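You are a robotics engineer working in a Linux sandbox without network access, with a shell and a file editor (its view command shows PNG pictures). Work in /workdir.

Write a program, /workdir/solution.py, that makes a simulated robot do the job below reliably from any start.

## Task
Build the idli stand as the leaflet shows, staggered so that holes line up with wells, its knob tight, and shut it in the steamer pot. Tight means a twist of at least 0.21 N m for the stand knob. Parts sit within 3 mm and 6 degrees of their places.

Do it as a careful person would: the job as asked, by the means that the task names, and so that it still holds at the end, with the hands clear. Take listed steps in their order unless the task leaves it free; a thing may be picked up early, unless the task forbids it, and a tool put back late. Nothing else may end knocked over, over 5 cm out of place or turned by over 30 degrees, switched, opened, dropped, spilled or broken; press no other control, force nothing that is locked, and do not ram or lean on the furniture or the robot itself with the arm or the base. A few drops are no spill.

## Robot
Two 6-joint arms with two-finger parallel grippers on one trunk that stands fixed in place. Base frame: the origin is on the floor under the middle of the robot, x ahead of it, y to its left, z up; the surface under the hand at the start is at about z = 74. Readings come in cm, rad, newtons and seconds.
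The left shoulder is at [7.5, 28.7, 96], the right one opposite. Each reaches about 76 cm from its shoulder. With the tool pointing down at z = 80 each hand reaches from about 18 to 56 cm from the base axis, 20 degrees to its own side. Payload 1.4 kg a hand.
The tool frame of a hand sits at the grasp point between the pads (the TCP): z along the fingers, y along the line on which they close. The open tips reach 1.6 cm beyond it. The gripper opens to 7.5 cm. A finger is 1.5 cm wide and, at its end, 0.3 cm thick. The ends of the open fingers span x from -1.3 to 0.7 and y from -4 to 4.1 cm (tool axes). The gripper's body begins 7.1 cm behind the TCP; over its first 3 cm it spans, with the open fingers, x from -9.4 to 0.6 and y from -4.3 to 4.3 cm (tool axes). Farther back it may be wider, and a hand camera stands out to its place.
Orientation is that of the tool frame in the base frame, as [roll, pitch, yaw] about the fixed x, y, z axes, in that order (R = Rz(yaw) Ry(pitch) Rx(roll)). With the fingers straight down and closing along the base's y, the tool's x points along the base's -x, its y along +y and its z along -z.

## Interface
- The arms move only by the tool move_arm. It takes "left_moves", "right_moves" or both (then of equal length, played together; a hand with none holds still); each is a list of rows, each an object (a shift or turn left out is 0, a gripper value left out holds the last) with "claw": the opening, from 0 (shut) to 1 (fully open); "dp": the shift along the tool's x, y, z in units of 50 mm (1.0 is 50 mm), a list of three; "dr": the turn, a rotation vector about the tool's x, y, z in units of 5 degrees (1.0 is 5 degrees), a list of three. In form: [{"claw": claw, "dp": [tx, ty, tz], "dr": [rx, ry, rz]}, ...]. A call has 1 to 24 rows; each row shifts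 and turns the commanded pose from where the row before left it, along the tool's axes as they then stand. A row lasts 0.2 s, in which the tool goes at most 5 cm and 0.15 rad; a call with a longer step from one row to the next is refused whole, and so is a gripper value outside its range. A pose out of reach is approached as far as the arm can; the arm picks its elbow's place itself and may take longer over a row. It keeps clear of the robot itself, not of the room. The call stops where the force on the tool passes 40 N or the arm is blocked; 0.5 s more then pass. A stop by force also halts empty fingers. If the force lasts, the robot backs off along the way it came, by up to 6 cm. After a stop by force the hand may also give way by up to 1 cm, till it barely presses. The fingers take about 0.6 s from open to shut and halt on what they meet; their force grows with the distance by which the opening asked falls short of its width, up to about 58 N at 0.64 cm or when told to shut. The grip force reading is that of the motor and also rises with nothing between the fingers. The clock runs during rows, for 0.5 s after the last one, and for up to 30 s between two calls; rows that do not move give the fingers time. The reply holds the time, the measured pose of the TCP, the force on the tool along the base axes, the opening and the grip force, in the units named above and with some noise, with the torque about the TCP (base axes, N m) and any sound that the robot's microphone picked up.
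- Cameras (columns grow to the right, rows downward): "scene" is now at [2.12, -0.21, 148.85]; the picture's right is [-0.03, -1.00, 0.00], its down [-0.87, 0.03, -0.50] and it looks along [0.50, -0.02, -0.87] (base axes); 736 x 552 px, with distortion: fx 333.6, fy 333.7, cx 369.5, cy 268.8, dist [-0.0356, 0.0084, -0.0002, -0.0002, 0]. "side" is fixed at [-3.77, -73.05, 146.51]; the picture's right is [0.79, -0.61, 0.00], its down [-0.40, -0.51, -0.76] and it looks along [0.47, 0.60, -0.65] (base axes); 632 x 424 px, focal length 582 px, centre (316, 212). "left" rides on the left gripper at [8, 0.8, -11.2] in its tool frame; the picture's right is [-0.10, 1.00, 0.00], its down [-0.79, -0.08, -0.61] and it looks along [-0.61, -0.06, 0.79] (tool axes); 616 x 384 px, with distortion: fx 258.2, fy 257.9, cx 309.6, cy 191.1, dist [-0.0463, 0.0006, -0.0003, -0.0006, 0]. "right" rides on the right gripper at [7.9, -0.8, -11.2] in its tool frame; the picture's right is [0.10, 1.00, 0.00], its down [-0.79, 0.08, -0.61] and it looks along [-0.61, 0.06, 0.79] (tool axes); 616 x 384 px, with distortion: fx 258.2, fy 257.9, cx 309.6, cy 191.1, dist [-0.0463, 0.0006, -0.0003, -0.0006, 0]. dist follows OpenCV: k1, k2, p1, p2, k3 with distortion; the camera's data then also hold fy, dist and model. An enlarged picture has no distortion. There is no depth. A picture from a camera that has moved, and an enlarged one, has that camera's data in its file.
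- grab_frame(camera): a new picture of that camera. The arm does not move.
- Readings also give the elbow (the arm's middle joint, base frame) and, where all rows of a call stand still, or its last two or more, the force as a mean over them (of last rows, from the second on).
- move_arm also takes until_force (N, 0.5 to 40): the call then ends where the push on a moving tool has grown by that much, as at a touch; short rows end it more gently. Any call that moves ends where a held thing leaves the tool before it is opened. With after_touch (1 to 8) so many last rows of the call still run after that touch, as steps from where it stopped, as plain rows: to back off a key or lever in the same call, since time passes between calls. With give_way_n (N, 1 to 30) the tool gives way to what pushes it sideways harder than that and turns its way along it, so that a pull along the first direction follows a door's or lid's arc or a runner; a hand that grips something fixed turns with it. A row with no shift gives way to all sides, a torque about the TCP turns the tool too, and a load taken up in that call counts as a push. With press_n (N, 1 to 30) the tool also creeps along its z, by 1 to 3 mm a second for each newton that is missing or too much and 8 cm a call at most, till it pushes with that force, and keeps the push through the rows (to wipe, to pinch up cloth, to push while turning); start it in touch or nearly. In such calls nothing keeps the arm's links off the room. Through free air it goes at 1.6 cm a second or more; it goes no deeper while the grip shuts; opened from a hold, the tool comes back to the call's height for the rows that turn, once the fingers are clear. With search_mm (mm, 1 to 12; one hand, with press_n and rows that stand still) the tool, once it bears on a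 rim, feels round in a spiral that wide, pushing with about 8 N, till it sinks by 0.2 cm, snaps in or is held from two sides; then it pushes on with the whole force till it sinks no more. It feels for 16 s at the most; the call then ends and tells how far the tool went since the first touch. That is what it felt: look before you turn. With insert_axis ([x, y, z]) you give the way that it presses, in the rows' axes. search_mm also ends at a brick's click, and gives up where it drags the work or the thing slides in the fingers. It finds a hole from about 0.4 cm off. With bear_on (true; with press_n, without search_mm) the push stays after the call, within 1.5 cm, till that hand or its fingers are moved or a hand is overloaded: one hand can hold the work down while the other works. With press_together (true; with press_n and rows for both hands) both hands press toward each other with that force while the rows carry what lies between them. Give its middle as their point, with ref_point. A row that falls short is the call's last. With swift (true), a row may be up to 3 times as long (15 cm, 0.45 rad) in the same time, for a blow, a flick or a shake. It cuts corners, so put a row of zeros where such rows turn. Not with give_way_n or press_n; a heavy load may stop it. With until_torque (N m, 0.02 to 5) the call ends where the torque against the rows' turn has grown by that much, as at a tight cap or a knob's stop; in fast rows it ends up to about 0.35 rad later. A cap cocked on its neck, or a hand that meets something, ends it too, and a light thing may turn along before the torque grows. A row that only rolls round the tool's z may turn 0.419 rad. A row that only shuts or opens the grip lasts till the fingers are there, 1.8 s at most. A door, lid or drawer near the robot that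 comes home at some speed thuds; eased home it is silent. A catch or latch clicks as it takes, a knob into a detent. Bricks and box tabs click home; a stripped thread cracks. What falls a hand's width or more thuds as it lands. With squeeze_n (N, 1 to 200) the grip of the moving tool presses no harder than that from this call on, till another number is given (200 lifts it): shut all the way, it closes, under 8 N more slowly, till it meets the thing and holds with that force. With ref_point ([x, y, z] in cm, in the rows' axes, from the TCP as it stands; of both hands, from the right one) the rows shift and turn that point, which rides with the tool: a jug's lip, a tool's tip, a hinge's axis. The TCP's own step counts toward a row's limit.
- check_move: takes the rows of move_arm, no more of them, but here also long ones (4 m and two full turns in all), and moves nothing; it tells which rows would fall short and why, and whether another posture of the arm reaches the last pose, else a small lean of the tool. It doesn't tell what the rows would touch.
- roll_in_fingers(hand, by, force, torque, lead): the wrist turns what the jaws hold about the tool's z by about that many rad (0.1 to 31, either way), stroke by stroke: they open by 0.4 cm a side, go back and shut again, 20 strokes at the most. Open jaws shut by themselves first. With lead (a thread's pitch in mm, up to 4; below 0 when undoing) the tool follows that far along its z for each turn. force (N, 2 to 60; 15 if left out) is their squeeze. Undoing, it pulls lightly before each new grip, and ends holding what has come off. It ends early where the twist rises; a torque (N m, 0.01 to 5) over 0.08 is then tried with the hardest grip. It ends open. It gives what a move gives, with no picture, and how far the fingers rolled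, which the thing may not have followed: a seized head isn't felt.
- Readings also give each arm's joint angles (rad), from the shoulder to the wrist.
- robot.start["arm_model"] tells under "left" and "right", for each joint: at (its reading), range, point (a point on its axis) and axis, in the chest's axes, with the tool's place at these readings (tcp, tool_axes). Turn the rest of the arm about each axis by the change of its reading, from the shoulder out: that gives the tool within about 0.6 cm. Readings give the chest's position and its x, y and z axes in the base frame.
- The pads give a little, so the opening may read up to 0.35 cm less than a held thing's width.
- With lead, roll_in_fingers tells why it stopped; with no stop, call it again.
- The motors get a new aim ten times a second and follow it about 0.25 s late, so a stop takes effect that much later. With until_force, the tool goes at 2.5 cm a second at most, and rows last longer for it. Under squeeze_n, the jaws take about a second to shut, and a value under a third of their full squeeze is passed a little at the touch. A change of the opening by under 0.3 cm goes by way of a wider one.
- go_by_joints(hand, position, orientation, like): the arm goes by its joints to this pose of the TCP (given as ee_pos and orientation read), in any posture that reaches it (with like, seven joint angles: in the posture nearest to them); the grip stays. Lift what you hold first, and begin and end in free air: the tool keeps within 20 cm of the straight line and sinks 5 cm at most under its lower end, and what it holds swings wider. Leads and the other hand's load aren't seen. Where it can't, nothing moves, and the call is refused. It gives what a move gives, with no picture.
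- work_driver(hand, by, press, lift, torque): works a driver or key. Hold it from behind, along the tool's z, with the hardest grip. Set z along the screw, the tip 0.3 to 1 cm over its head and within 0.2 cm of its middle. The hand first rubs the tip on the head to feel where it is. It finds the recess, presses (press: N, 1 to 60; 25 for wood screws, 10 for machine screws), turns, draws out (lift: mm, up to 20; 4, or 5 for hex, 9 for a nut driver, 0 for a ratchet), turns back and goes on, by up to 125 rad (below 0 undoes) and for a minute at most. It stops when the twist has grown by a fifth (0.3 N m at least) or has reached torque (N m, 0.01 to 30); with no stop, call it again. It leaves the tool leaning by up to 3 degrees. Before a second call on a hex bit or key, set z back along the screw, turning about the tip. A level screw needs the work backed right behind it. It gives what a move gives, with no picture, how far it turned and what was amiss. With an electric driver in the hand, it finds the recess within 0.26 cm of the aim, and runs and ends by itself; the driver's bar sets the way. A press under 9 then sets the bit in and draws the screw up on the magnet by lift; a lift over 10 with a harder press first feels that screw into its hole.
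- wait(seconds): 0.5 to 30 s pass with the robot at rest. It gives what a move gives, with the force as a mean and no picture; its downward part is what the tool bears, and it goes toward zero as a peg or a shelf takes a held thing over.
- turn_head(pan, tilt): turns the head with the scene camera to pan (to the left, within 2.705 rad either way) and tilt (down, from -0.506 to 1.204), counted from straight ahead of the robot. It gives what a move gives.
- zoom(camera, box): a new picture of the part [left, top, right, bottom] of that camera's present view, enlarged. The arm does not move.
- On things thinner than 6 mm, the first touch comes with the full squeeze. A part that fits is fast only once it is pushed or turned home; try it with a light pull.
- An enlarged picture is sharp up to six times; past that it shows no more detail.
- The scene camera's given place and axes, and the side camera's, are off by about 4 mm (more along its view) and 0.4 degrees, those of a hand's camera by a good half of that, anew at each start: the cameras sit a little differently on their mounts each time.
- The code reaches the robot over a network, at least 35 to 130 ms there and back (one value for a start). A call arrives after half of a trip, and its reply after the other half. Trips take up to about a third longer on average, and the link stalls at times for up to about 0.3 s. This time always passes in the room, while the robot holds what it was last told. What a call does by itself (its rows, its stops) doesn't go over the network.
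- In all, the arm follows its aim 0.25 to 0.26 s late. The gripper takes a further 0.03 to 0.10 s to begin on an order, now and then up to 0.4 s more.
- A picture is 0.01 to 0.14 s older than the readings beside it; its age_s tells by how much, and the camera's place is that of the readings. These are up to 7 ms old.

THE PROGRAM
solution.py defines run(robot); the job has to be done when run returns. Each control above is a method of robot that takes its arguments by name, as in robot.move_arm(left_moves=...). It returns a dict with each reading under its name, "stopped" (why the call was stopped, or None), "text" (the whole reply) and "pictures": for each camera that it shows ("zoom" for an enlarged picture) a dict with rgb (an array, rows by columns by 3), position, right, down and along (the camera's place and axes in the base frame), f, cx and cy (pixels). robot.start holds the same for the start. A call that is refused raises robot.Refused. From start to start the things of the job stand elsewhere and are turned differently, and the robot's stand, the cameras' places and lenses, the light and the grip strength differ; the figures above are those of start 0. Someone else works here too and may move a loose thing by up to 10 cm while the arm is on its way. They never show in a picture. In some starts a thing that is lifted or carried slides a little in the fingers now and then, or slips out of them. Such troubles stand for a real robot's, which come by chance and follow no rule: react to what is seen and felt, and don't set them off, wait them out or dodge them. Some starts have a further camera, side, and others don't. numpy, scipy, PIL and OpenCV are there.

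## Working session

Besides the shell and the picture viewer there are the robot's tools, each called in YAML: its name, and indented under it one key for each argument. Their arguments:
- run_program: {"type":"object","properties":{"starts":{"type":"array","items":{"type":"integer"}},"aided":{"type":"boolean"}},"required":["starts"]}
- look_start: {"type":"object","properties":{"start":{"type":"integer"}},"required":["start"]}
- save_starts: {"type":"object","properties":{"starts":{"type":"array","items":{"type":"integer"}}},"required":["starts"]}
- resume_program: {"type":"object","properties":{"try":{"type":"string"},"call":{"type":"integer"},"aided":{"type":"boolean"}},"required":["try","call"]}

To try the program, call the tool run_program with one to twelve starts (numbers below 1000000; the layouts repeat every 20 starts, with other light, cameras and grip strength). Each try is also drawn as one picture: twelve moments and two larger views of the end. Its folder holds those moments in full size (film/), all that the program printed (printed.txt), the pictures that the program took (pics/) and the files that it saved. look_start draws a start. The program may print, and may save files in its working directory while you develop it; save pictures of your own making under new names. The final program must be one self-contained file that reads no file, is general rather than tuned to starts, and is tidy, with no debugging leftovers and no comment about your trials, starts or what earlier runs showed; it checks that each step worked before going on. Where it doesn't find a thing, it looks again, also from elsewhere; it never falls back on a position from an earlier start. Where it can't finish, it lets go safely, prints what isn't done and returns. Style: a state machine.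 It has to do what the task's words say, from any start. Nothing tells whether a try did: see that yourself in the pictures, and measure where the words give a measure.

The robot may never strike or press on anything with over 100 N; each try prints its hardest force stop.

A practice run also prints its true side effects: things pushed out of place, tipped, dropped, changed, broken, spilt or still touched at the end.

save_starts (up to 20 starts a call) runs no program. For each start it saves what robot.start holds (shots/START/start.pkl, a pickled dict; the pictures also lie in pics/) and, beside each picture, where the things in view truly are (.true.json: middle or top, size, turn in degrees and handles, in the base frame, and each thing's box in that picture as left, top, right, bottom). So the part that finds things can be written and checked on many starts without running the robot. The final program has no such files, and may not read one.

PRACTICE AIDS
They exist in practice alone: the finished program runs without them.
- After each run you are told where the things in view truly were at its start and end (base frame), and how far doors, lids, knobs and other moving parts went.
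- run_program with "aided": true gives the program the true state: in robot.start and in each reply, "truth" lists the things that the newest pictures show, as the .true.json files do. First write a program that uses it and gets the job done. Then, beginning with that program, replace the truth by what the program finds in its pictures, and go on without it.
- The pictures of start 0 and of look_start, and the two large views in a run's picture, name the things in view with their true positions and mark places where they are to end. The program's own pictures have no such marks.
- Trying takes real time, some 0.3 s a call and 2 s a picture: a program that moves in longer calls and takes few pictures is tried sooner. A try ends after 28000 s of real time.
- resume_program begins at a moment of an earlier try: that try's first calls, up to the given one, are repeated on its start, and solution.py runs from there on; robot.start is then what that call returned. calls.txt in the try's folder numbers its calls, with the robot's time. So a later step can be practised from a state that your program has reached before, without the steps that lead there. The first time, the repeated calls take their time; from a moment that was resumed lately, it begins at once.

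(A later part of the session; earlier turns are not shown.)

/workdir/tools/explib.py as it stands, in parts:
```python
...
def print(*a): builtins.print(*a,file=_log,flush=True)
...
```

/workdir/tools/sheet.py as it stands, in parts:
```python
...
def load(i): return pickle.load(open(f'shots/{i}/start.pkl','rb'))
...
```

```bash
cd /workdir && cat src/d_arm.py tools/dev.py tools/build.sh tools/keep.py
```

```text
# ---------------------------------------------------------------- the arms

FULL_OPENING = 7.5
TIP = np.array([0.7, 0.0, 1.6])  # between the fingers' foremost corners, in the TCP's frame

# Joint offsets, base shift, camera shift, camera turn and the give of four joints under gravity.
ERROR_MEAN = np.r_[np.zeros(15), np.array([0.2, 0.3, 0.5, 0.1]) * DEG]
ERROR_SIGMA = np.r_[np.array([0.7, 1, 1, 4, 3, 4]) * DEG, 1.5, 1, 1, [0.3] * 3,
                    [0.3 * DEG] * 3, np.array([0.2, 0.5, 0.4, 0.3]) * DEG]


class Arm:
    """One arm with its gripper and camera. Poses given to it are those of the fingers' tip."""

    def __init__(self, robot, side):
        self.robot, self.side = robot, side
        start = robot.start
        axis = start["arm_model"][side]["point"][0]
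        self.base = np.array([axis[0], axis[1], 0.0]) + start["chest position"]
        self.error = ERROR_MEAN.copy()
        self.tip = TIP.copy()
        self.take_readings(start)
        self.aim = self.reading
        self.mount = self.reading.inverse() @ picture_pose(start["pictures"][side])
        self.lens = View(start["pictures"][side], Pose(np.zeros(3)))

    def take_readings(self, reply):
        turn = Rotation.from_euler("xyz", reply[self.side + "_orientation"])
        self.reading = Pose(reply[self.side + "_ee_pos"], turn.as_matrix())
        self.opening = reply[self.side + "_gripper_width"]
        self.force = np.array(reply[self.side + "_force"])
        self.torque = np.array(reply[self.side + "_wrist_torque"])
        self.stopped = reply["stopped"]

    # From the motors' readings to true poses and back.

    @staticmethod
    def joint_errors(q, error):
        fore = q[1] + q[2]
        hand = np.sin(fore + q[3]) * np.cos(q[4])
        elbow = 0.98 * np.sin(fore) - 0.24 * np.cos(fore) + 0.3 * hand
        loads = np.array([1.3 * np.sin(q[1]) + elbow, elbow, hand, np.sin(q[4])])
        return error[:6] + np.r_[0, loads * error[15:], 0]

    def true_tcp(self, reading, error):
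        q = arm_joints(self.base, reading)
        return arm_frames(self.base + error[6:9], q + self.joint_errors(q, error))[-1]

    def true_mount(self, error):
        return self.mount.nudged(error[9:15])

    def camera_pose(self, reading, error):
        return self.true_tcp(reading, error) @ self.true_mount(error)

    def joints_for(self, pose):
        """The motors' angles that bring the tip to a pose."""
        q = arm_joints(self.base + self.error[6:9], pose @ Pose(-self.tip))
        return q - self.joint_errors(q - self.error[:6], self.error)

    def margin(self, pose):
        """How far the nearest joint stays from its end at a pose; below 0 out of reach."""
        q = self.joints_for(pose)
        return min((q - JOINT_LOW).min(), (JOINT_HIGH - q).min())

    @property
    def pose(self):
        return self.true_tcp(self.reading, self.error) @ Pose(self.tip)

    @property
    def goal(self):
        """Where the tip is told to be."""
        return self.true_tcp(self.aim, self.error) @ Pose(self.tip)

    @property
    def eye(self):
        """The camera's pose in the tip's frame."""
        return Pose(-self.tip) @ self.true_mount(self.error)

    # Moving.

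    def send(self, rows, **options):
        self.take_readings(self.robot.move_arm(**{self.side + "_moves": rows}, **options))

    def follow(self, poses, opening=None, **options):
        """Passes through the poses, one to a row; tells whether it came through unstopped."""
        aims = []
        for pose in poses:
            last = aims[-1] if aims else self.aim
            twist = arm_frames(self.base, self.joints_for(pose))[-1].twist_from(last)
            count = int(max(np.linalg.norm(twist[:3]) / 4.8, np.linalg.norm(twist[3:]) / 0.145)) + 1
            aims += [last.nudged(twist * (k + 1) / count) for k in range(count)]
        for first in range(0, len(aims), 24):
            rows = []
            for aim in aims[first:first + 24]:
                step = self.aim.inverse() @ aim
                rows.append({"dp": (step.p / 5).tolist(), "dr": (to_rotvec(step.R) / (5 * DEG)).tolist()})
                self.aim = aim
            if opening is not None:
                rows[0]["claw"] = opening / FULL_OPENING
            self.send(rows, **options)
            if self.stopped:
                self.aim = self.reading
                return False
        return True

    def slide(self, to, speed=8.0, **options):
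        """Goes straight to a pose, at a speed in cm a second."""
        start = self.goal
        twist = to.twist_from(start)
        length = max(np.linalg.norm(twist[:3]), 25 * np.linalg.norm(twist[3:]))
        count = int(length / (0.2 * speed)) + 1
        return self.follow([start.nudged(twist * (k + 1) / count) for k in range(count)], **options)

    def rest(self, rows=2):
        self.send([{}] * rows)

    def settle(self, pose, within=0.05, tries=4):
        """Leads the command by what the soft joints fall short, till the tip is at a pose."""
        for _ in range(tries):
            miss = pose.twist_from(self.pose)
            if np.linalg.norm(miss[:3]) < within:
                break
            self.follow([self.goal.nudged(np.clip(0.8 * miss, -0.5, 0.5))] * 2)

    def grip(self, opening, **options):
        self.send([{"claw": opening / FULL_OPENING}, {}, {}], **options)

    # Looking.

    def look(self, point=None, radius=None):
        """The camera's whole view, or an enlarged one of a ball about a point."""
        self.lens.pose = self.camera_pose(self.reading, self.error)
        picture = take_picture(self.robot, self.side, self.lens, point, radius)
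        self.reading = picture_pose(picture) @ self.mount.inverse()
        return View(picture, self.camera_pose(self.reading, self.error))

    def calibrate(self, sightings):
        """Fits the arm's errors to pairs of a reading and the camera's true pose."""
        noise = np.r_[[0.1] * 3, [0.15 * DEG] * 3]

        def misfit(error):
            misses = [self.camera_pose(reading, error).twist_from(seen) / noise for reading, seen in sightings]
            return np.r_[np.concatenate(misses), (error - ERROR_MEAN) / ERROR_SIGMA]

        fit = least_squares(misfit, self.error, x_scale=ERROR_SIGMA, loss="soft_l1", f_scale=2.0)
        self.error = fit.x
        return np.abs(fit.fun[:6 * len(sightings)]).reshape(-1, 6).max(1)


def take_picture(robot, camera, lens, point=None, radius=None):
    if point is None:
        return robot.grab_frame(camera=camera)["pictures"][camera]
    half = np.clip(radius * lens.scale(point), lens.size[1] / 12, lens.size[1] / 2) * lens.size / lens.size[1]
    middle = np.clip(lens.project(point), half, lens.size - half)
    box = np.r_[middle - half, middle + half]
    return robot.zoom(camera=camera, box=[int(round(v)) for v in box])["pictures"]["zoom"]


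class Head:
    """The scene camera; level is the correction that its given pose needs."""

    def __init__(self, robot):
        self.robot = robot
        self.level = Pose(np.zeros(3))
        self.lens = View(robot.start["pictures"]["scene"], picture_pose(robot.start["pictures"]["scene"]))

    def look(self, point=None, radius=None):
        picture = take_picture(self.robot, "scene", self.lens, point, radius)
        view = View(picture, self.level @ picture_pose(picture))
        if point is None:
            self.lens = view
        return view

    def correct(self, by):
        self.level = by @ self.level
        self.lens.pose = by @ self.lens.pose


import pickle, builtins
np.set_printoptions(precision=2,suppress=True,linewidth=200)
_log=open('log.txt','w')
def log(*a): builtins.print(*a,file=_log,flush=True)
HOLES=np.array([r*heading((a+k)*DEG) for k in (0,120,240) for r,a in [(4.0,0),(5.2,-8),(5.2,8),(6.4,-14),(6.4,0),(6.4,14)]])
class Spy:
    def __init__(s,robot): s.r=robot; s.start=robot.start; s.Refused=robot.Refused; s.last=robot.start; s.n=0; s.truth=robot.start.get('truth')
    def __getattr__(s,name):
        def call(**kw):
            s.n+=1; s.last=getattr(s.r,name)(**kw)
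            if s.last.get('pictures') and 'truth' in s.last: s.truth=s.last['truth']
            extra=[l for l in s.last['text'].split('\n') if not l.startswith(('left_','right_','left joints','right joints','chest','head','time'))]
            if name not in ('zoom','grab_frame','check_move') and (s.last.get('stopped') or extra): log('  !',s.n,name,s.last.get('stopped'),extra)
            return s.last
        return call
def show(a,tag=''):
    log(a.robot.n,tag,a.side,a.pose.p,'miss',a.goal.twist_from(a.pose)/[1,1,1,DEG,DEG,DEG],'F',a.force,'T',a.torque,'w',a.opening,a.stopped)
def arc(a,p,az,tilt,**kw):
    to=Pose(p,hand_axes(az,tilt)); s=a.goal; tw=to.twist_from(s)
    m=min(a.margin(s.nudged(tw*k/10)) for k in range(1,11))
    if m<0: log('MARGIN',m,p,az,tilt)
    return a.slide(to,speed=kw.pop('speed',18),**kw)
def truth(robot,name): return [t for t in robot.truth if t['name']==name]
def park(a):
    sg=np.sign(a.base[1]); 
    if a.goal.p[1]*sg<20: arc(a,[33,24*sg,100],0,30*DEG)
    arc(a,[20,52*sg,100],sg*50*DEG,20*DEG)
def setup(robot):
    robot=Spy(robot); L,R=Arm(robot,'left'),Arm(robot,'right'); H=Head(robot)
    park(L); park(R); H.look(); T=robot.truth; P=[]
    for t in truth(robot,'idli plate'):
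        v=H.look(t['centre'],9.5); p,u=fit_spots(v,Pose(t['centre'],rot_z((t['yaw']+30)*DEG)),HOLES,np.array([1,1,1,.05,.05,.05]),50); P.append((p,t))
    E=np.array([p.p for p,t in P]); X=np.array([[*t['centre'][:2],75.5] for p,t in P])
    r=Rotation.align_vectors(X-X.mean(0),E-E.mean(0))[0].as_matrix(); by=Pose(X.mean(0)-r@E.mean(0),r); H.correct(by)
    marks=np.vstack([(by@p).apply(HOLES) for p,t in P]); C=X
    for a in (L,R):
        sg=np.sign(a.base[1]); arc(a,[33,24*sg,100],0,30*DEG); cand=[]
        for x,y,daz,tilt in itertools.product(range(24,58,8),range(0,45,8) if sg>0 else range(-12,16,8),(-30,0,30),(0,20,40)):
            p=np.array([x,y,95.]); az=bearing(C.mean(0)-p)+daz*DEG; q=Pose(p,hand_axes(az,tilt*DEG))
            if a.margin(q)<0.3 or flat(p-a.base)<26 or abs(wrap(az-bearing(p-a.base)))>1.6: continue
            d=(q@a.eye).local(C); u=d[:,:2]/d[:,2:]; vis=(d[:,2]>0)&(u[:,1]<-0.2)&(u[:,1]>-0.65)&(abs(u[:,0])<1)
            if vis.sum()>=2: cand.append((a.joints_for(q)*[2,2,1,1,2,1],p,az,tilt*DEG,C[vis].mean(0)))
        Q=np.array([c[0] for c in cand]); pick=[int(np.argmin(np.linalg.norm(Q-Q.mean(0),axis=1)))]
        while len(pick)<7: pick.append(int(np.argmax(np.linalg.norm(Q[:,None]-Q[pick],axis=2).min(1))))
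        S=[]
        for i in sorted(pick,key=lambda i:Q[i,5]):
            _,p,az,tilt,c=cand[i]; arc(a,p,az,tilt); a.rest(); v=a.look(c,12)
            pivot=Pose(v.pose.p); w,u=fit_spots(v,pivot,pivot.local(marks),np.array([2,2,2,.1,.1,.1]),0.15*v.focal[0])
            if u.sum()>=18: S.append((a.reading,pivot@w.inverse()@v.pose)); m=a.calibrate(S); a.aim=a.aim
            log(a.side,'cal',u.sum(),m)
        log(a.side,a.error/np.r_[[DEG]*6,[1]*6,[DEG]*7])
        tips=a.look(a.pose.p,4.0); KEEP.append((a.side,'tips',tips,a.pose,a.opening))
        park(a)
    return robot,L,R,H,T
KEEP=[]
def dump():
    pickle.dump([[ (dict(rgb=x.rgb.astype(np.uint8),f=x.focal[0],fy=x.focal[1],cx=x.centre[0],cy=x.centre[1],dist=x.dist,p=x.pose.p,R=x.pose.R) if isinstance(x,View) else dict(p=x.p,R=x.R) if isinstance(x,Pose) else x) for x in k] for k in KEEP],open('keep.pkl','wb'))
#!/bin/bash
cd /workdir; cat src/*.py "$@" > solution.py; python3 -m py_compile solution.py && rm -rf __pycache__
import pickle,sys,cv2,numpy as np
# keep.py run out cols width [indices]
K=pickle.load(open(sys.argv[1]+'/keep.pkl','rb')); cols,w=int(sys.argv[3]),int(sys.argv[4]); ims=[]
for i in ([int(a) for a in sys.argv[5:]] or range(len(K))):
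    k=K[i]; v=[x for x in k if isinstance(x,dict) and 'rgb' in x][0]; im=v['rgb'][...,::-1]; s=w/im.shape[1]
    if v['R'][2,1]>0: im=im[::-1,::-1]
    im=cv2.resize(np.ascontiguousarray(im),None,fx=s,fy=s,interpolation=cv2.INTER_AREA if s<1 else cv2.INTER_CUBIC); cv2.putText(im,f'{i} {k[0]}',(4,16),0,0.5,(0,255,255),1); ims.append(im)
rows=[]
for i in range(0,len(ims),cols):
    g=ims[i:i+cols]; h=max(a.shape[0] for a in g); R=np.zeros((h,w*cols,3),np.uint8)
    for j,a in enumerate(g): R[:a.shape[0],j*w:j*w+min(w,a.shape[1])]=a[:,:w]
    rows.append(R)
cv2.imwrite(sys.argv[2],np.vstack(rows))
```

```bash
cd /workdir && cat tools/e5.py; python3 tools/keep.py runs/007_start4 v/a.png 3 600; python3 - <<'E'
import pickle
c=pickle.load(open('runs/007_start4/chk.pkl','rb'))
print(len(c))
for x in c[:3]: print(x)
E
```

```text
def run(robot):
    try: go(robot)
    finally: dump()
def go(robot):
    robot=Spy(robot); L,R=Arm(robot,'left'),Arm(robot,'right'); H=Head(robot); park(L); park(R); KEEP.append(('scene',H.look())); seen={}
    pot=np.array(truth(robot,'steamer pot')[0]['centre'])
    def note(tag):
        for t in truth(robot,'spacer sleeve'):
            if tuple(t['centre']) not in seen: seen[tuple(t['centre'])]=1; log(tag,t['centre'],np.array(t['centre'])-pot)
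    note('scene'); a=R; arc(a,[33,-40,102],0,30*DEG)
    for p,az in ((pot+[0,-18,20],20),(pot+[-4,0,22],0),(pot+[-2,16,20],-10),(pot+[-20,5,20],0)):
        arc(a,p,az*DEG,25*DEG); KEEP.append(('hand',a.look())); note('hand')
    park(a)
    if robot.start['left_ee_pos'][0]>26: return
    a=L; arc(a,[35,24,98],0,20*DEG); res=[]
    for x,y in ((31,32),(25,25),(26,8),(20,10),(21,31),(27,40)):
        for tilt in (-7,15,30,45):
            row=[]
            for daz in (-90,-45,0,45,90):
                az=bearing(np.array([x,y,0])-a.base)+daz*DEG; aim=a.aim; rows=[]
                for p in [Pose([35,24,98],hand_axes(az,tilt*DEG))]+[Pose([x,y,z],hand_axes(az,tilt*DEG)) for z in (95,90,87,84,81,78,75)]:
                    n=p@Pose(-TIP); st=aim.inverse()@n; aim=n; rows.append({"dp": (st.p / 5).tolist(), "dr": (to_rotvec(st.R) / (5 * DEG)).tolist()})
                r=robot.check_move(left_moves=rows); res.append((x,y,tilt,daz,a.margin(p),{k:v for k,v in r.items() if k not in('truth','pictures')}))
    pickle.dump(res,open('chk.pkl','wb'))
    arc(a,[31,32,86],0,40*DEG); arc(a,[31,32,78],0,40*DEG); log(robot.last['text'])
120
(31, 32, -7, -90, np.float64(0.6706173850813362), {'stopped': None, 'text': 'every row is in reach', 'every row is in reach': ''})
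(31, 32, -7, -45, np.float64(0.8983962894805728), {'stopped': None, 'text': 'every row is in reach', 'every row is in reach': ''})
(31, 32, -7, 0, np.float64(0.9045114351561817), {'stopped': None, 'text': 'every row is in reach', 'every row is in reach': ''})
```

View /workdir/v/a.png

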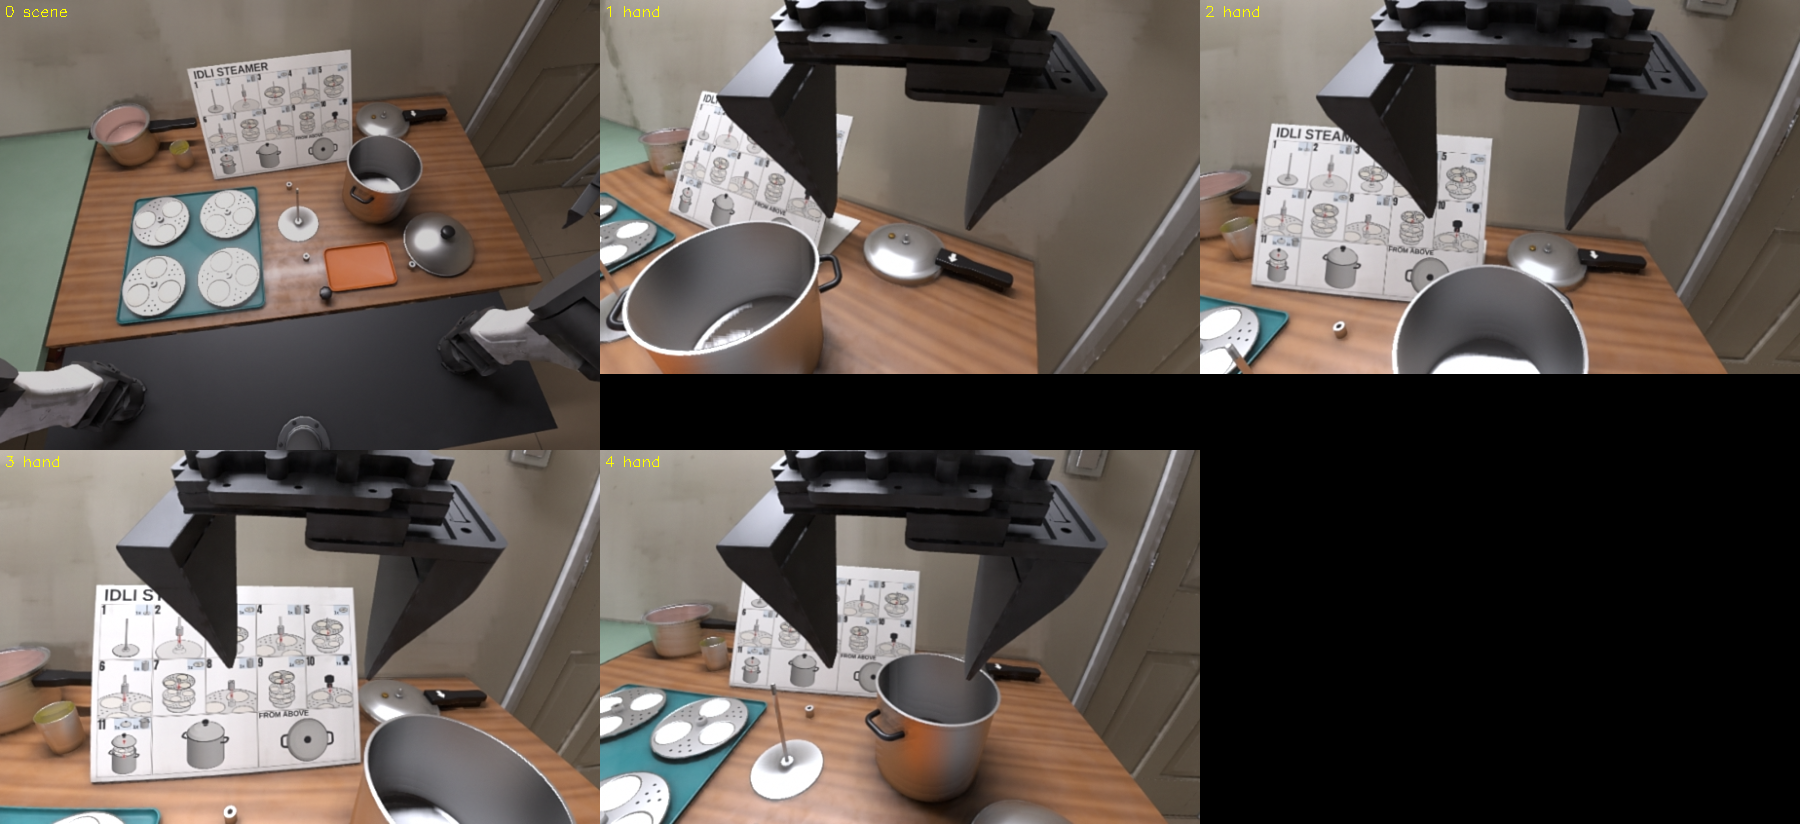

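```bash
cd /workdir && ls shots/4 shots/4/pics runs/007_start4 runs/007_start4/film; python3 - <<'E'
import json,glob,pickle
for s in (4,13,19):
    print('==',s)
    for f in sorted(glob.glob(f'shots/{s}/pics/*.true.json')):
        t=json.load(open(f)); t=t if isinstance(t,list) else t.get('things',t)
        print(f,[(x['name'][:8],x.get('centre')) for x in t if any(w in x['name'] for w in ('spacer','lid','knob'))])
c=pickle.load(open('runs/007_start4/chk.pkl','rb'))
for x in c:
    if x[5]['text']!='every row is in reach': print(x[:4],round(x[4],2),x[5]['text'][:150].replace('\n',' | '))
E
```

```text
runs/007_start4:
calls.txt
chk.pkl
film
film.png
keep.pkl
log.txt
pics
printed.txt
solution.py

runs/007_start4/film:
00_0s.png
01_6s.png
02_6s.png
03_8s.png
04_14s.png
05_20s.png
06_20s.png
07_25s.png
08_30s.png
09_35s.png
10_35s.png
11_36s.png

shots/4:
pics
start.pkl

shots/4/pics:
000_left.json
000_left.png
000_left.true.json
000_right.json
000_right.png
000_right.true.json
000_scene.json
000_scene.png
000_scene.true.json
000_side.json
000_side.png
000_side.true.json
== 4
shots/4/pics/000_left.true.json [('spacer s', [56.1, -3.7, 75.0]), ('spacer s', [33.6, -5.7, 75.0]), ('spacer s', [27.9, -31.3, 75.0]), ('steamer ', [33.2, -40.5, 77.8]), ('stand kn', [23.4, -8.9, 75.6])]
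shots/4/pics/000_right.true.json [('spacer s', [56.1, -3.7, 75.0]), ('spacer s', [33.6, -5.7, 75.0]), ('spacer s', [27.9, -31.3, 75.0]), ('steamer ', [33.2, -40.5, 77.8]), ('stand kn', [23.4, -8.9, 75.6])]
shots/4/pics/000_scene.true.json [('spacer s', [56.1, -3.7, 75.0]), ('spacer s', [33.6, -5.7, 75.0]), ('spacer s', [27.9, -31.3, 75.0]), ('steamer ', [33.2, -40.5, 77.8]), ('stand kn', [23.4, -8.9, 75.6])]
shots/4/pics/000_side.true.json [('spacer s', [56.1, -3.7, 75.0]), ('spacer s', [33.6, -5.7, 75.0]), ('spacer s', [27.9, -31.3, 75.0]), ('steamer ', [33.2, -40.5, 77.8]), ('stand kn', [23.4, -8.9, 75.6])]
== 13
shots/13/pics/000_left.true.json [('spacer s', [61.1, -10.7, 75.0]), ('spacer s', [33.7, -4.6, 75.0]), ('spacer s', [38.3, -10.1, 75.0]), ('steamer ', [36.3, -45.1, 77.8]), ('stand kn', [26.8, -17.7, 75.6])]
shots/13/pics/000_right.true.json [('spacer s', [61.1, -10.7, 75.0]), ('spacer s', [33.7, -4.6, 75.0]), ('spacer s', [38.3, -10.1, 75.0]), ('steamer ', [36.3, -45.1, 77.8]), ('stand kn', [26.8, -17.7, 75.6])]
shots/13/pics/000_scene.true.json [('spacer s', [61.1, -10.7, 75.0]), ('spacer s', [33.7, -4.6, 75.0]), ('spacer s', [38.3, -10.1, 75.0]), ('steamer ', [36.3, -45.1, 77.8]), ('stand kn', [26.8, -17.7, 75.6])]
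shots/13/pics/000_side.true.json [('spacer s', [61.1, -10.7, 75.0]), ('spacer s', [33.7, -4.6, 75.0]), ('spacer s', [38.3, -10.1, 75.0]), ('steamer ', [36.3, -45.1, 77.8]), ('stand kn', [26.8, -17.7, 75.6])]
== 19
shots/19/pics/000_left.true.json [('spacer s', [35.1, -11.3, 75.0]), ('spacer s', [34.4, -3.9, 75.0]), ('spacer s', [29.2, -20.2, 75.4]), ('steamer ', [33.2, -45.5, 77.8]), ('stand kn', [27.3, -11.5, 75.6])]
shots/19/pics/000_right.true.json [('spacer s', [35.1, -11.3, 75.0]), ('spacer s', [34.4, -3.9, 75.0]), ('spacer s', [29.2, -20.2, 75.4]), ('steamer ', [33.2, -45.5, 77.8]), ('stand kn', [27.3, -11.5, 75.6])]
shots/19/pics/000_scene.true.json [('spacer s', [35.1, -11.3, 75.0]), ('spacer s', [34.4, -3.9, 75.0]), ('spacer s', [29.2, -20.2, 75.4]), ('steamer ', [33.2, -45.5, 77.8]), ('stand kn', [27.3, -11.5, 75.6])]
shots/19/pics/000_side.true.json [('spacer s', [35.1, -11.3, 75.0]), ('spacer s', [34.4, -3.9, 75.0]), ('spacer s', [29.2, -20.2, 75.4]), ('steamer ', [33.2, -45.5, 77.8]), ('stand kn', [27.3, -11.5, 75.6])]
(31, 32, 30, 0) 0.27 left hand would fall short: row 7, 8 (row 7: the arm would meet the robot's body; short by 1.0 cm and 0.0 rad; no clear posture reaches the last pose 
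(31, 32, 30, 90) 0.28 left hand would fall short: row 1 (row 1: joint 4 at its end (1 is at the shoulder); short by 0.1 cm and 0.209 rad; another posture of the arm reaches
(31, 32, 45, 0) 0.01 left hand would fall short: row 6, 7, 8 (row 6: the arm would meet the robot's body; short by 2.3 cm and 0.0 rad; no clear posture reaches the last po
(31, 32, 45, 90) 0.01 left hand would fall short: row 1, 2 (row 1: joint 4 at its end (1 is at the shoulder); short by 0.2 cm and 0.401 rad; another posture of the arm reac
(25, 25, -7, -90) 0.45 left hand would fall short: row 7, 8 (row 7: the arm would meet the robot's body; short by 2.1 cm and 0.0 rad; no clear posture reaches the last pose 
(25, 25, 15, 0) 0.33 left hand would fall short: row 8 (row 8: the arm would meet the robot's body; short by 1.5 cm and 0.0 rad; no clear posture reaches the last pose fro
(25, 25, 15, 45) 0.35 left hand would fall short: row 8 (row 8: the arm would meet the robot's body; short by 1.4 cm and 0.0 rad; no clear posture reaches the last pose fro
(25, 25, 30, 0) 0.06 left hand would fall short: row 3, 4, 5, 6, 7, 8 (row 3: the arm would meet the robot's body; short by 3.3 cm and 0.0 rad; no clear posture reaches th
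(25, 25, 30, 45) 0.19 left hand would fall short: row 7, 8 (row 7: the arm would meet the robot's body; short by 1.6 cm and 0.0 rad; no clear posture reaches the last pose 
(25, 25, 45, -90) -0.1 left hand would fall short: row 1, 2, 3, 4, 5, 6, 7, 8 (row 1: joint 4 at its end (1 is at the shoulder); short by 0.2 cm and 0.14 rad; no clear postu
(25, 25, 45, 0) -0.21 left hand would fall short: row 2, 3, 4, 5, 6, 7, 8 (row 2: the arm would meet the robot's body; short by 2.8 cm and 0.0 rad; no clear posture reaches
(25, 25, 45, 45) 0.09 left hand would fall short: row 6, 7, 8 (row 6: the arm would meet the robot's body; short by 2.2 cm and 0.0 rad; no clear posture reaches the last po
(25, 25, 45, 90) -0.1 left hand would fall short: row 2, 3, 4, 5, 6, 7, 8 (row 2: joint 4 at its end (1 is at the shoulder); short by 8.1 cm and 0.017 rad; no clear posture
(26, 8, -7, -90) 0.73 left hand would fall short: row 7, 8 (row 7: the arm would meet the robot's body; short by 2.9 cm and 0.0 rad; no clear posture reaches the last pose 
(26, 8, 15, -90) 0.5 left hand would fall short: row 1, 8 (row 1: joint 4, 6 at its end (1 is at the shoulder); short by 0.2 cm and 0.157 rad; no clear posture reaches the
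(26, 8, 15, 45) 0.78 left hand would fall short: row 8 (row 8: the arm would meet the robot's body; short by 1.5 cm and 0.0 rad; no clear posture reaches the last pose fro
(26, 8, 15, 90) 0.5 left hand would fall short: row 8 (row 8: the arm would meet the robot's body; short by 0.6 cm and 0.0 rad; no clear posture reaches the last pose fro
(26, 8, 30, -90) 0.31 left hand would fall short: row 1, 2 (row 1: joint 4 at its end (1 is at the shoulder); short by 0.2 cm and 0.559 rad; another posture of the arm reac
(26, 8, 30, 0) 0.46 left hand would fall short: row 7, 8 (row 7: the arm would meet the robot's body; short by 0.9 cm and 0.0 rad; no clear posture reaches the last pose 
(26, 8, 30, 45) 0.58 left hand would fall short: row 7, 8 (row 7: the arm would meet the robot's body; short by 1.7 cm and 0.0 rad; no clear posture reaches the last pose 
(26, 8, 30, 90) 0.31 left hand would fall short: row 7, 8 (row 7: the arm would meet the robot's body; short by 1.5 cm and 0.0 rad; no clear posture reaches the last pose 
(26, 8, 45, -90) 0.07 left hand would fall short: row 1, 2 (row 1: joint 4 at its end (1 is at the shoulder); short by 0.3 cm and 0.82 rad; another posture of the arm reach
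(26, 8, 45, 0) 0.19 left hand would fall short: row 6, 7, 8 (row 6: the arm would meet the robot's body; short by 2.2 cm and 0.0 rad; no clear posture reaches the last po
(26, 8, 45, 45) 0.43 left hand would fall short: row 6, 7, 8 (row 6: the arm would meet the robot's body; short by 2.4 cm and 0.0 rad; no clear posture reaches the last po
(26, 8, 45, 90) 0.07 left hand would fall short: row 6, 7, 8 (row 6: the arm would meet the robot's body; short by 2.2 cm and 0.0 rad; no clear posture reaches the last po
(20, 10, -7, -90) 0.64 left hand would fall short: row 1, 5, 6, 7, 8 (row 1: joint 6 at its end (1 is at the shoulder); short by 0.2 cm and 0.052 rad; no clear posture reach
(20, 10, -7, -45) 0.87 left hand would fall short: row 5, 6, 7, 8 (row 5: the arm would meet the robot's body; short by 2.2 cm and 0.0 rad; no clear posture reaches the last
(20, 10, -7, 0) 0.92 left hand would fall short: row 6, 7, 8 (row 6: the arm would meet the robot's body; short by 1.5 cm and 0.0 rad; no clear posture reaches the last po
(20, 10, 15, -90) 0.5 left hand would fall short: row 1, 2, 5, 6, 7, 8 (row 1: joint 4, 6 at its end (1 is at the shoulder); short by 0.1 cm and 0.297 rad; no clear posture
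(20, 10, 15, -45) 0.55 left hand would fall short: row 5, 6, 7, 8 (row 5: the arm would meet the robot's body; short by 2.1 cm and 0.0 rad; no clear posture reaches the last
(20, 10, 15, 0) 0.53 left hand would fall short: row 6, 7, 8 (row 6: the arm would meet the robot's body; short by 3.2 cm and 0.0 rad; no clear posture reaches the last po
(20, 10, 15, 45) 0.55 left hand would fall short: row 8 (row 8: the arm would meet the robot's body; short by 1.4 cm and 0.0 rad; no clear posture reaches the last pose fro
(20, 10, 15, 90) 0.5 left hand would fall short: row 6, 7, 8 (row 6: the arm would meet the robot's body; short by 0.6 cm and 0.0 rad; no clear posture reaches the last po
(20, 10, 30, -90) 0.27 left hand would fall short: row 1, 2, 6, 7, 8 (row 1: joint 4 at its end (1 is at the shoulder); short by 0.1 cm and 0.716 rad; no clear posture reach
(20, 10, 30, -45) 0.37 left hand would fall short: row 5, 6, 7, 8 (row 5: the arm would meet the robot's body; short by 1.9 cm and 0.0 rad; no clear posture reaches the last
(20, 10, 30, 0) 0.24 left hand would fall short: row 5, 6, 7, 8 (row 5: the arm would meet the robot's body; short by 0.8 cm and 0.0 rad; no clear posture reaches the last
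(20, 10, 30, 45) 0.37 left hand would fall short: row 7, 8 (row 7: the arm would meet the robot's body; short by 3.0 cm and 0.0 rad; no clear posture reaches the last pose 
(20, 10, 30, 90) 0.27 left hand would fall short: row 6, 7, 8 (row 6: the arm would meet the robot's body; short by 2.2 cm and 0.0 rad; no clear posture reaches the last po
(20, 10, 45, -90) -0.01 left hand would fall short: row 1, 2, 7, 8 (row 1: joint 4 at its end (1 is at the shoulder); short by 0.3 cm and 0.942 rad; no clear posture reaches 
(20, 10, 45, -45) 0.24 left hand would fall short: row 1, 5, 6, 7, 8 (row 1: joint 4 at its end (1 is at the shoulder); short by 0.2 cm and 0.052 rad; no clear posture reach
(20, 10, 45, 0) -0.02 left hand would fall short: row 5, 6, 7, 8 (row 5: the arm would meet the robot's body; short by 1.1 cm and 0.0 rad; no clear posture reaches the last
(20, 10, 45, 45) 0.24 left hand would fall short: row 6, 7, 8 (row 6: the arm would meet the robot's body; short by 2.2 cm and 0.0 rad; no clear posture reaches the last po
(20, 10, 45, 90) -0.01 left hand would fall short: row 6, 7, 8 (row 6: the arm would meet the robot's body; short by 3.2 cm and 0.0 rad; no clear posture reaches the last po
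(21, 31, -7, -90) 0.29 left hand would fall short: row 6, 7, 8 (row 6: the arm would meet the robot's body; short by 1.9 cm and 0.0 rad; no clear posture reaches the last po
(21, 31, -7, 90) 0.29 left hand would fall short: row 6, 7, 8 (row 6: the arm would meet the robot's body; short by 3.4 cm and 0.0 rad; no clear posture reaches the last po
(21, 31, 15, -90) 0.22 left hand would fall short: row 6, 7, 8 (row 6: the arm would meet the robot's body; short by 2.2 cm and 0.0 rad; no clear posture reaches the last po
(21, 31, 15, -45) 0.18 left hand would fall short: row 7, 8 (row 7: the arm would meet the robot's body; short by 2.4 cm and 0.0 rad; no clear posture reaches the last pose 
(21, 31, 15, 0) 0.16 left hand would fall short: row 3, 4, 5, 6, 7, 8 (row 3: the arm would meet the robot's body; short by 2.8 cm and 0.0 rad; no clear posture reaches th
(21, 31, 15, 45) 0.18 left hand would fall short: row 7, 8 (row 7: the arm would meet the robot's body; short by 3.2 cm and 0.0 rad; no clear posture reaches the last pose 
(21, 31, 15, 90) 0.22 left hand would fall short: row 6, 7, 8 (row 6: the arm would meet the robot's body; short by 2.2 cm and 0.0 rad; no clear posture reaches the last po
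(21, 31, 30, -90) 0.14 left hand would fall short: row 6, 7, 8 (row 6: the arm would meet the robot's body; short by 2.5 cm and 0.0 rad; no clear posture reaches the last po
(21, 31, 30, -45) 0.03 left hand would fall short: row 6, 7, 8 (row 6: the arm would meet the robot's body; short by 1.4 cm and 0.0 rad; no clear posture reaches the last po
(21, 31, 30, 0) -0.1 left hand would fall short: row 2, 3, 4, 5, 6, 7, 8 (row 2: the arm would meet the robot's body; short by 2.4 cm and 0.0 rad; no clear posture reaches
(21, 31, 30, 45) 0.03 left hand would fall short: row 6, 7, 8 (row 6: the arm would meet the robot's body; short by 1.6 cm and 0.0 rad; no clear posture reaches the last po
(21, 31, 30, 90) 0.14 left hand would fall short: row 1, 2, 6, 7, 8 (row 1: joint 4 at its end (1 is at the shoulder); short by 0.2 cm and 0.175 rad; no clear posture reach
(21, 31, 45, -90) -0.23 left hand would fall short: row 2, 3, 4, 5, 6, 7, 8 (row 2: joint 4 at its end (1 is at the shoulder); short by 5.5 cm and 0.0 rad; no clear posture r
(21, 31, 45, -45) -0.01 left hand would fall short: row 6, 7, 8 (row 6: the arm would meet the robot's body; short by 2.4 cm and 0.0 rad; no clear posture reaches the last po
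(21, 31, 45, 0) -0.34 left hand would fall short: row 2, 3, 4, 5, 6, 7, 8 (row 2: the arm would meet the robot's body; short by 7.1 cm and 0.0 rad; no clear posture reaches
(21, 31, 45, 45) -0.01 left hand would fall short: row 6, 7, 8 (row 6: the arm would meet the robot's body; short by 3.2 cm and 0.0 rad; no clear posture reaches the last po
(21, 31, 45, 90) -0.23 left hand would fall short: row 1, 2, 3, 4, 5, 6, 7, 8 (row 1: joint 4 at its end (1 is at the shoulder); short by 0.3 cm and 0.384 rad; no clear post
(27, 40, 15, 0) 0.48 left hand would fall short: row 8 (row 8: the arm would meet the robot's body; short by 0.7 cm and 0.0 rad; no clear posture reaches the last pose fro
(27, 40, 15, 90) 0.5 left hand would fall short: row 1, 2 (row 1: joint 4, 6 at its end (1 is at the shoulder); short by 0.1 cm and 0.175 rad; another posture of the arm r
(27, 40, 30, 0) 0.2 left hand would fall short: row 7, 8 (row 7: the arm would meet the robot's body; short by 1.6 cm and 0.0 rad; no clear posture reaches the last pose 
(27, 40, 30, 90) 0.26 left hand would fall short: row 1, 2 (row 1: joint 4 at its end (1 is at the shoulder); short by 0.1 cm and 0.576 rad; another posture of the arm reac
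(27, 40, 45, -90) -0.03 left hand would fall short: row 2, 5, 6, 7, 8 (row 2: joint 4, 6 at its end (1 is at the shoulder); short by 0.4 cm and 0.0 rad; no clear posture reac
(27, 40, 45, 0) -0.07 left hand would fall short: row 3, 4, 5, 6, 7, 8 (row 3: the arm would meet the robot's body; short by 4.1 cm and 0.0 rad; no clear posture reaches th
(27, 40, 45, 90) -0.03 left hand would fall short: row 1, 2, 3, 4, 5, 6, 7, 8 (row 1: joint 4 at its end (1 is at the shoulder); short by 0.3 cm and 0.803 rad; no clear post
```

```bash
cd /workdir && python3 - <<'E'
import json,glob,pickle
t=json.load(open('shots/4/pics/000_scene.true.json')); t=t if isinstance(t,list) else t.get('things',t)
for x in t: print(x)
for s in range(20):
    t=json.load(open(f'shots/{s}/pics/000_scene.true.json')); t=t if isinstance(t,list) else t.get('things',t)
    g=lambda n:[x for x in t if n in x['name']]
    lid=g('steamer lid') or g('lid')
    print(s,'sp',[tuple(x['centre']) for x in g('spacer')],'lid',lid[0]['centre'],lid[0].get('size'),'knob',[x['centre'] for x in g('knob')], 'stand',[x['centre'][:2] for x in t if x['name'].startswith('idli stand') or x['name']=='stand'], 'pot',g('pot')[0]['centre'][:2])
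E
```

```text
{'name': 'idli stand', 'centre': [44.1, -4.9, 82.1], 'size': [11.2, 11.2, 16.3], 'yaw': -89.0, 'tilt': 0, 'foot_top_z': [74.0, 90.3], 'box': [341, 231, 391, 297]}
{'name': 'spacer sleeve', 'centre': [56.1, -3.7, 75.0], 'size': [1.6, 1.6, 2.0], 'yaw': -36.0, 'tilt': 0, 'foot_top_z': [74.0, 76.0], 'box': [351, 223, 358, 234]}
{'name': 'idli plate', 'centre': [31.0, 31.9, 75.5], 'size': [15.3, 15.3, 2.3], 'yaw': -90.0, 'tilt': 0, 'foot_top_z': [74.4, 76.7], 'box': [149, 313, 227, 388]}
{'name': 'spacer sleeve', 'centre': [33.6, -5.7, 75.0], 'size': [1.6, 1.6, 2.0], 'yaw': 133.0, 'tilt': 0, 'foot_top_z': [74.0, 76.0], 'box': [372, 310, 380, 321]}
{'name': 'idli plate', 'centre': [31.0, 13.8, 75.5], 'size': [15.3, 15.3, 2.3], 'yaw': -65.0, 'tilt': 0, 'foot_top_z': [74.4, 76.7], 'box': [242, 303, 319, 377]}
{'name': 'spacer sleeve', 'centre': [27.9, -31.3, 75.0], 'size': [1.6, 1.6, 2.0], 'yaw': -114.0, 'tilt': 0, 'foot_top_z': [74.0, 76.0], 'box': [499, 320, 510, 331]}
{'name': 'idli plate', 'centre': [49.1, 31.9, 75.5], 'size': [15.3, 15.3, 2.3], 'yaw': -130.0, 'tilt': 0, 'foot_top_z': [74.4, 76.7], 'box': [163, 241, 207, 301]}
{'name': 'idli plate', 'centre': [49.1, 13.8, 75.5], 'size': [15.3, 15.3, 2.3], 'yaw': -80.0, 'tilt': 0, 'foot_top_z': [74.4, 76.7], 'box': [252, 241, 314, 292]}
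{'name': 'steamer pot', 'centre': [49.7, -27.0, 81.8], 'size': [23.9, 18.2, 15.5], 'yaw': -45.0, 'tilt': 0, 'foot_top_z': [74.0, 89.5], 'box': [425, 185, 518, 275]}
{'name': 'steamer lid', 'centre': [33.2, -40.5, 77.8], 'size': [18.2, 18.2, 7.7], 'yaw': -90.0, 'tilt': 0, 'foot_top_z': [74.0, 81.7], 'box': [495, 260, 583, 339]}
{'name': 'stand knob', 'centre': [23.4, -8.9, 75.6], 'size': [3.0, 3.0, 3.3], 'yaw': 53.0, 'tilt': 0, 'foot_top_z': [74.0, 77.3], 'box': [392, 351, 408, 368]}
{'name': 'orange tray', 'centre': [29.7, -18.5, 74.5], 'size': [17.0, 11.5, 1.1], 'yaw': -90.0, 'tilt': 0, 'foot_top_z': [74.0, 75.1], 'box': [396, 297, 488, 357]}
{'name': 'teal tray', 'centre': [40.1, 22.9, 74.5], 'size': [35.0, 35.0, 1.1], 'yaw': -90.0, 'tilt': 0, 'foot_top_z': [74.0, 75.1], 'box': [142, 228, 326, 398]}
{'name': 'leaflet', 'centre': [72.4, -2.6, 87.3], 'size': [42.0, 19.3, 26.5], 'yaw': -87.0, 'tilt': 0, 'foot_top_z': [74.0, 100.5], 'box': [228, 61, 431, 215]}
0 sp [(34.5, -3.1, 75.0), (26.4, -21.1, 75.0), (61.2, -7.6, 75.0), (30.4, 2.4, 75.0)] lid [38.2, -40.5, 77.8] [18.2, 18.2, 7.7] knob [[35.4, -17.0, 76.0]] stand [[50.1, -3.8]] pot [54.7, -27.0]
1 sp [(23.2, -13.9, 75.0), (36.5, -9.0, 75.0), (29.3, -15.1, 75.0), (27.2, -40.1, 75.0)] lid [33.2, -50.5, 77.8] [18.2, 18.2, 7.7] knob [[21.2, -31.0, 75.6]] stand [[45.0, -13.8]] pot [49.7, -37.0]
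2 sp [(24.0, -8.5, 75.0), (25.9, -19.0, 75.0), (35.5, -10.8, 75.0), (38.3, -6.2, 75.0)] lid [33.2, -50.5, 77.8] [18.2, 18.2, 7.7] knob [[37.6, -18.6, 75.6]] stand [[47.9, -14.3]] pot [49.7, -37.0]
3 sp [(37.6, -10.6, 75.0), (36.1, -22.2, 75.0), (60.0, 2.3, 75.0), (43.7, -25.4, 75.0)] lid [47.6, -33.9, 78.4] [18.2, 18.2, 7.7] knob [[37.2, 3.9, 75.6]] stand [[47.3, 3.8]] pot [64.7, -22.0]
4 sp [(56.1, -3.7, 75.0), (33.6, -5.7, 75.0), (27.9, -31.3, 75.0)] lid [33.2, -40.5, 77.8] [18.2, 18.2, 7.7] knob [[23.4, -8.9, 75.6]] stand [[44.1, -4.9]] pot [49.7, -27.0]
5 sp [(26.0, -0.1, 75.0), (31.0, -3.5, 75.0), (37.1, 0.1, 75.0), (45.8, -5.5, 75.0)] lid [38.2, -40.5, 77.8] [18.2, 18.2, 7.7] knob [[50.3, -7.7, 75.6]] stand [[57.0, 2.0]] pot [54.7, -27.0]
6 sp [(32.9, -33.4, 75.4), (35.7, -23.8, 75.4), (36.4, -6.0, 75.0), (61.4, -18.6, 75.0)] lid [38.2, -50.5, 77.8] [18.2, 18.2, 7.7] knob [[32.8, -13.1, 75.6]] stand [[51.6, -13.3]] pot [54.7, -37.0]
7 sp [(36.1, -29.8, 75.0), (34.7, -15.2, 75.4), (31.9, 0.8, 75.0), (28.8, -6.6, 75.0)] lid [38.2, -40.5, 77.8] [18.2, 18.2, 7.7] knob [[38.7, -0.1, 75.6]] stand [[52.8, -3.6]] pot [54.7, -27.0]
8 sp [(19.8, -8.4, 75.0), (23.1, -14.1, 75.0), (49.9, -9.9, 75.0), (24.9, -30.8, 75.4)] lid [28.2, -45.5, 77.8] [18.2, 18.2, 7.7] knob [[27.6, -1.6, 75.6]] stand [[39.0, -7.3]] pot [44.7, -32.0]
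9 sp [(29.8, -0.9, 75.0), (56.4, -5.4, 75.0), (24.0, -2.0, 75.0), (35.4, -0.3, 75.0)] lid [33.2, -40.5, 77.8] [18.2, 18.2, 7.7] knob [[30.6, -17.2, 76.0]] stand [[45.8, -3.8]] pot [49.7, -27.0]
10 sp [(28.1, -25.5, 75.0), (33.2, 3.0, 75.0), (31.8, -6.3, 75.0), (35.8, -1.4, 75.0)] lid [38.2, -40.5, 77.8] [18.2, 18.2, 7.7] knob [[31.5, -32.0, 75.6]] stand [[49.3, -1.6]] pot [54.7, -27.0]
11 sp [(25.4, -9.9, 75.0), (36.0, -9.6, 75.0), (32.4, -11.1, 75.0), (24.6, -5.4, 75.0)] lid [28.2, -50.5, 77.8] [18.2, 18.2, 7.7] knob [[35.4, -18.6, 75.6]] stand [[46.9, -9.9]] pot [44.7, -37.0]
12 sp [(33.7, -20.6, 75.0), (26.2, 5.7, 75.0), (26.4, -5.9, 75.0), (54.3, 2.3, 75.0)] lid [37.6, -29.0, 78.4] [18.2, 18.2, 7.7] knob [[26.4, 1.7, 75.6]] stand [[35.5, 8.7]] pot [54.7, -17.0]
13 sp [(61.1, -10.7, 75.0), (33.7, -4.6, 75.0), (38.3, -10.1, 75.0)] lid [36.3, -45.1, 77.8] [18.2, 18.2, 7.7] knob [[26.8, -17.7, 75.6]] stand [[48.1, -9.3]] pot [54.7, -32.0]
14 sp [(44.1, -4.3, 75.0), (38.5, 8.1, 75.0), (38.4, -3.8, 75.0), (28.5, -0.3, 75.0)] lid [38.2, -35.5, 77.8] [18.2, 18.2, 7.7] knob [[29.0, -14.9, 76.0]] stand [[51.0, 5.2]] pot [54.7, -22.0]
15 sp [(19.7, -9.4, 75.0), (48.8, -19.2, 75.0), (53.1, -15.5, 75.0), (29.2, -16.3, 75.0)] lid [28.2, -50.5, 77.8] [18.2, 18.2, 7.7] knob [[22.8, -15.6, 75.6]] stand [[39.9, -11.8]] pot [44.7, -37.0]
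16 sp [(29.8, -29.5, 75.0), (40.3, -2.5, 75.0), (41.5, 2.8, 75.0), (30.4, -18.7, 75.4)] lid [37.9, -34.1, 78.4] [18.2, 18.2, 7.7] knob [[31.8, 2.2, 75.6]] stand [[55.5, 0.4]] pot [54.7, -22.0]
17 sp [(27.6, -26.1, 75.0), (33.5, -4.6, 75.0), (36.6, -9.0, 75.0), (31.8, -11.6, 75.0)] lid [38.2, -50.5, 77.8] [18.2, 18.2, 7.7] knob [[26.8, -18.9, 75.6]] stand [[47.1, -11.0]] pot [54.7, -37.0]
18 sp [(35.6, -8.8, 75.0), (62.2, -11.1, 75.0), (57.4, -4.5, 75.0), (28.5, -15.9, 75.0)] lid [38.2, -50.5, 77.8] [18.2, 18.2, 7.7] knob [[31.5, -30.3, 76.0]] stand [[48.7, -14.0]] pot [54.7, -37.0]
19 sp [(35.1, -11.3, 75.0), (34.4, -3.9, 75.0), (29.2, -20.2, 75.4)] lid [33.2, -45.5, 77.8] [18.2, 18.2, 7.7] knob [[27.3, -11.5, 75.6]] stand [[47.1, -8.3]] pot [49.7, -32.0]
```

```bash
cd /workdir && python3 tools/keep.py runs/006_start4 v/a.png 4 480; cat tools/e4.py
```

```text
def run(robot):
    try: go(robot)
    finally: dump()
def go(robot):
    robot,L,R,H,T=setup(robot)
    get=lambda n:[np.array(t['centre']) for t in T if t['name']==n]
    S=get('idli stand')[0]; S[2]=74
    for n,r in (('idli stand',10),('stand knob',3),('steamer pot',13),('steamer lid',11),('spacer sleeve',3)): KEEP.append((n,H.look(get(n)[0],r)))
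    sp=sorted(get('spacer sleeve'),key=lambda p:-p[0])[1]; pl=sorted(get('idli plate'),key=lambda p:-p[1]+p[0])[0]
    tilt=40*DEG
    def held(name):
        H.look(); return [t for t in truth(robot,name) if t['centre'][2]>85 or flat(np.array(t['centre'])-S)<2]
    # spacer
    a=R; az=bearing(sp-a.base); arc(a,[33,-24,100],0,30*DEG); arc(a,[sp[0],sp[1],86],az,tilt,opening=3.2); g=Pose([sp[0],sp[1],74.7],hand_axes(az,tilt))
    a.slide(g.shifted(3*UP)); a.rest(); show(a,'hover'); KEEP.append(('hover spacer',a.look(sp,2.2),a.pose))
    a.slide(g,4); show(a,'at'); a.settle(g); show(a,'settled'); KEEP.append(('at spacer',a.look(sp,2.2),a.pose)); a.grip(0,squeeze_n=25); show(a,'shut'); KEEP.append(('shut spacer',a.look(sp,2.2),a.pose))
    arc(a,[sp[0],sp[1],94],az,tilt,speed=10); az=bearing(S-a.base); g=Pose([S[0],S[1],91.5],hand_axes(az,tilt)); a.slide(g.shifted(2*UP)); a.slide(g); a.settle(g); show(a,'over')
    KEEP.append(('over rod',a.look(g.p,2.2),a.pose)); KEEP.append(('over rod wide',a.look(),a.pose)); KEEP.append(('over rod scene',H.look(g.p,12),a.pose)); log(held('spacer sleeve'))
    for z in (90,88,85,82,80,79,78.5,78,77.5):
        okk=a.slide(Pose([*a.goal.p[:2],z],a.goal.R),3,until_force=12); show(a,'down')
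        if not okk: break
    KEEP.append(('low',a.look(),a.pose)); H.look(); log(truth(robot,'idli stand'),held('spacer sleeve'))
    a.grip(3.2); show(a,'open'); a.slide(a.goal.shifted(-5*heading(az)+4*UP)); arc(a,[*a.goal.p[:2],98],az,tilt); park(a); log(held('spacer sleeve'),truth(robot,'idli stand')); KEEP.append(('spacer on',H.look(S+6*UP,10)))
    S[:2]=truth(robot,'idli stand')[0]['centre'][:2]
    a=L; az=bearing(pl-a.base); arc(a,[33,24,100],0,30*DEG); arc(a,[pl[0],pl[1],86],az,tilt,opening=3.4); g=Pose([pl[0],pl[1],75.8],hand_axes(az,tilt))
    a.slide(g.shifted(4*UP)); a.rest(); show(a,'hover'); KEEP.append(('hover plate',a.look(pl,6),a.pose)); KEEP.append(('hover hub',a.look(pl,2),a.pose))
    a.slide(g,4); a.settle(g); show(a,'settled'); a.grip(0,squeeze_n=40); show(a,'shut'); KEEP.append(('shut hub',a.look(pl,2.2),a.pose))
    arc(a,[pl[0],pl[1],94],az,tilt,speed=10); show(a,'lifted'); az=bearing(S-a.base); g=Pose([S[0],S[1],92.5],hand_axes(az,tilt)); a.slide(g.shifted(1.5*UP)); a.slide(g); a.settle(g); show(a,'over')
    KEEP.append(('plate over rod',a.look(),a.pose)); KEEP.append(('plate over rod scene',H.look(g.p-4*UP,12),a.pose)); h=held('idli plate'); log(h)
    if h: g=g.shifted(np.r_[S[:2]-h[0]['centre'][:2],0]); a.settle(g); log(held('idli plate'))
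    for z in (90,88,85,82,80,79.5,79,78.5,78):
        okk=a.slide(Pose([*a.goal.p[:2],z],a.goal.R),3,until_force=12); show(a,'down')
        if not okk: break
    KEEP.append(('low',a.look(),a.pose)); H.look(); log(truth(robot,'idli stand'),held('idli plate'))
    a.grip(3.4); show(a,'open'); a.slide(a.goal.shifted(-5*heading(az)+4*UP)); arc(a,[*a.goal.p[:2],98],az,tilt); park(a); log(held('idli plate'),truth(robot,'idli stand')); KEEP.append(('plate on',H.look(S+6*UP,10)))
```

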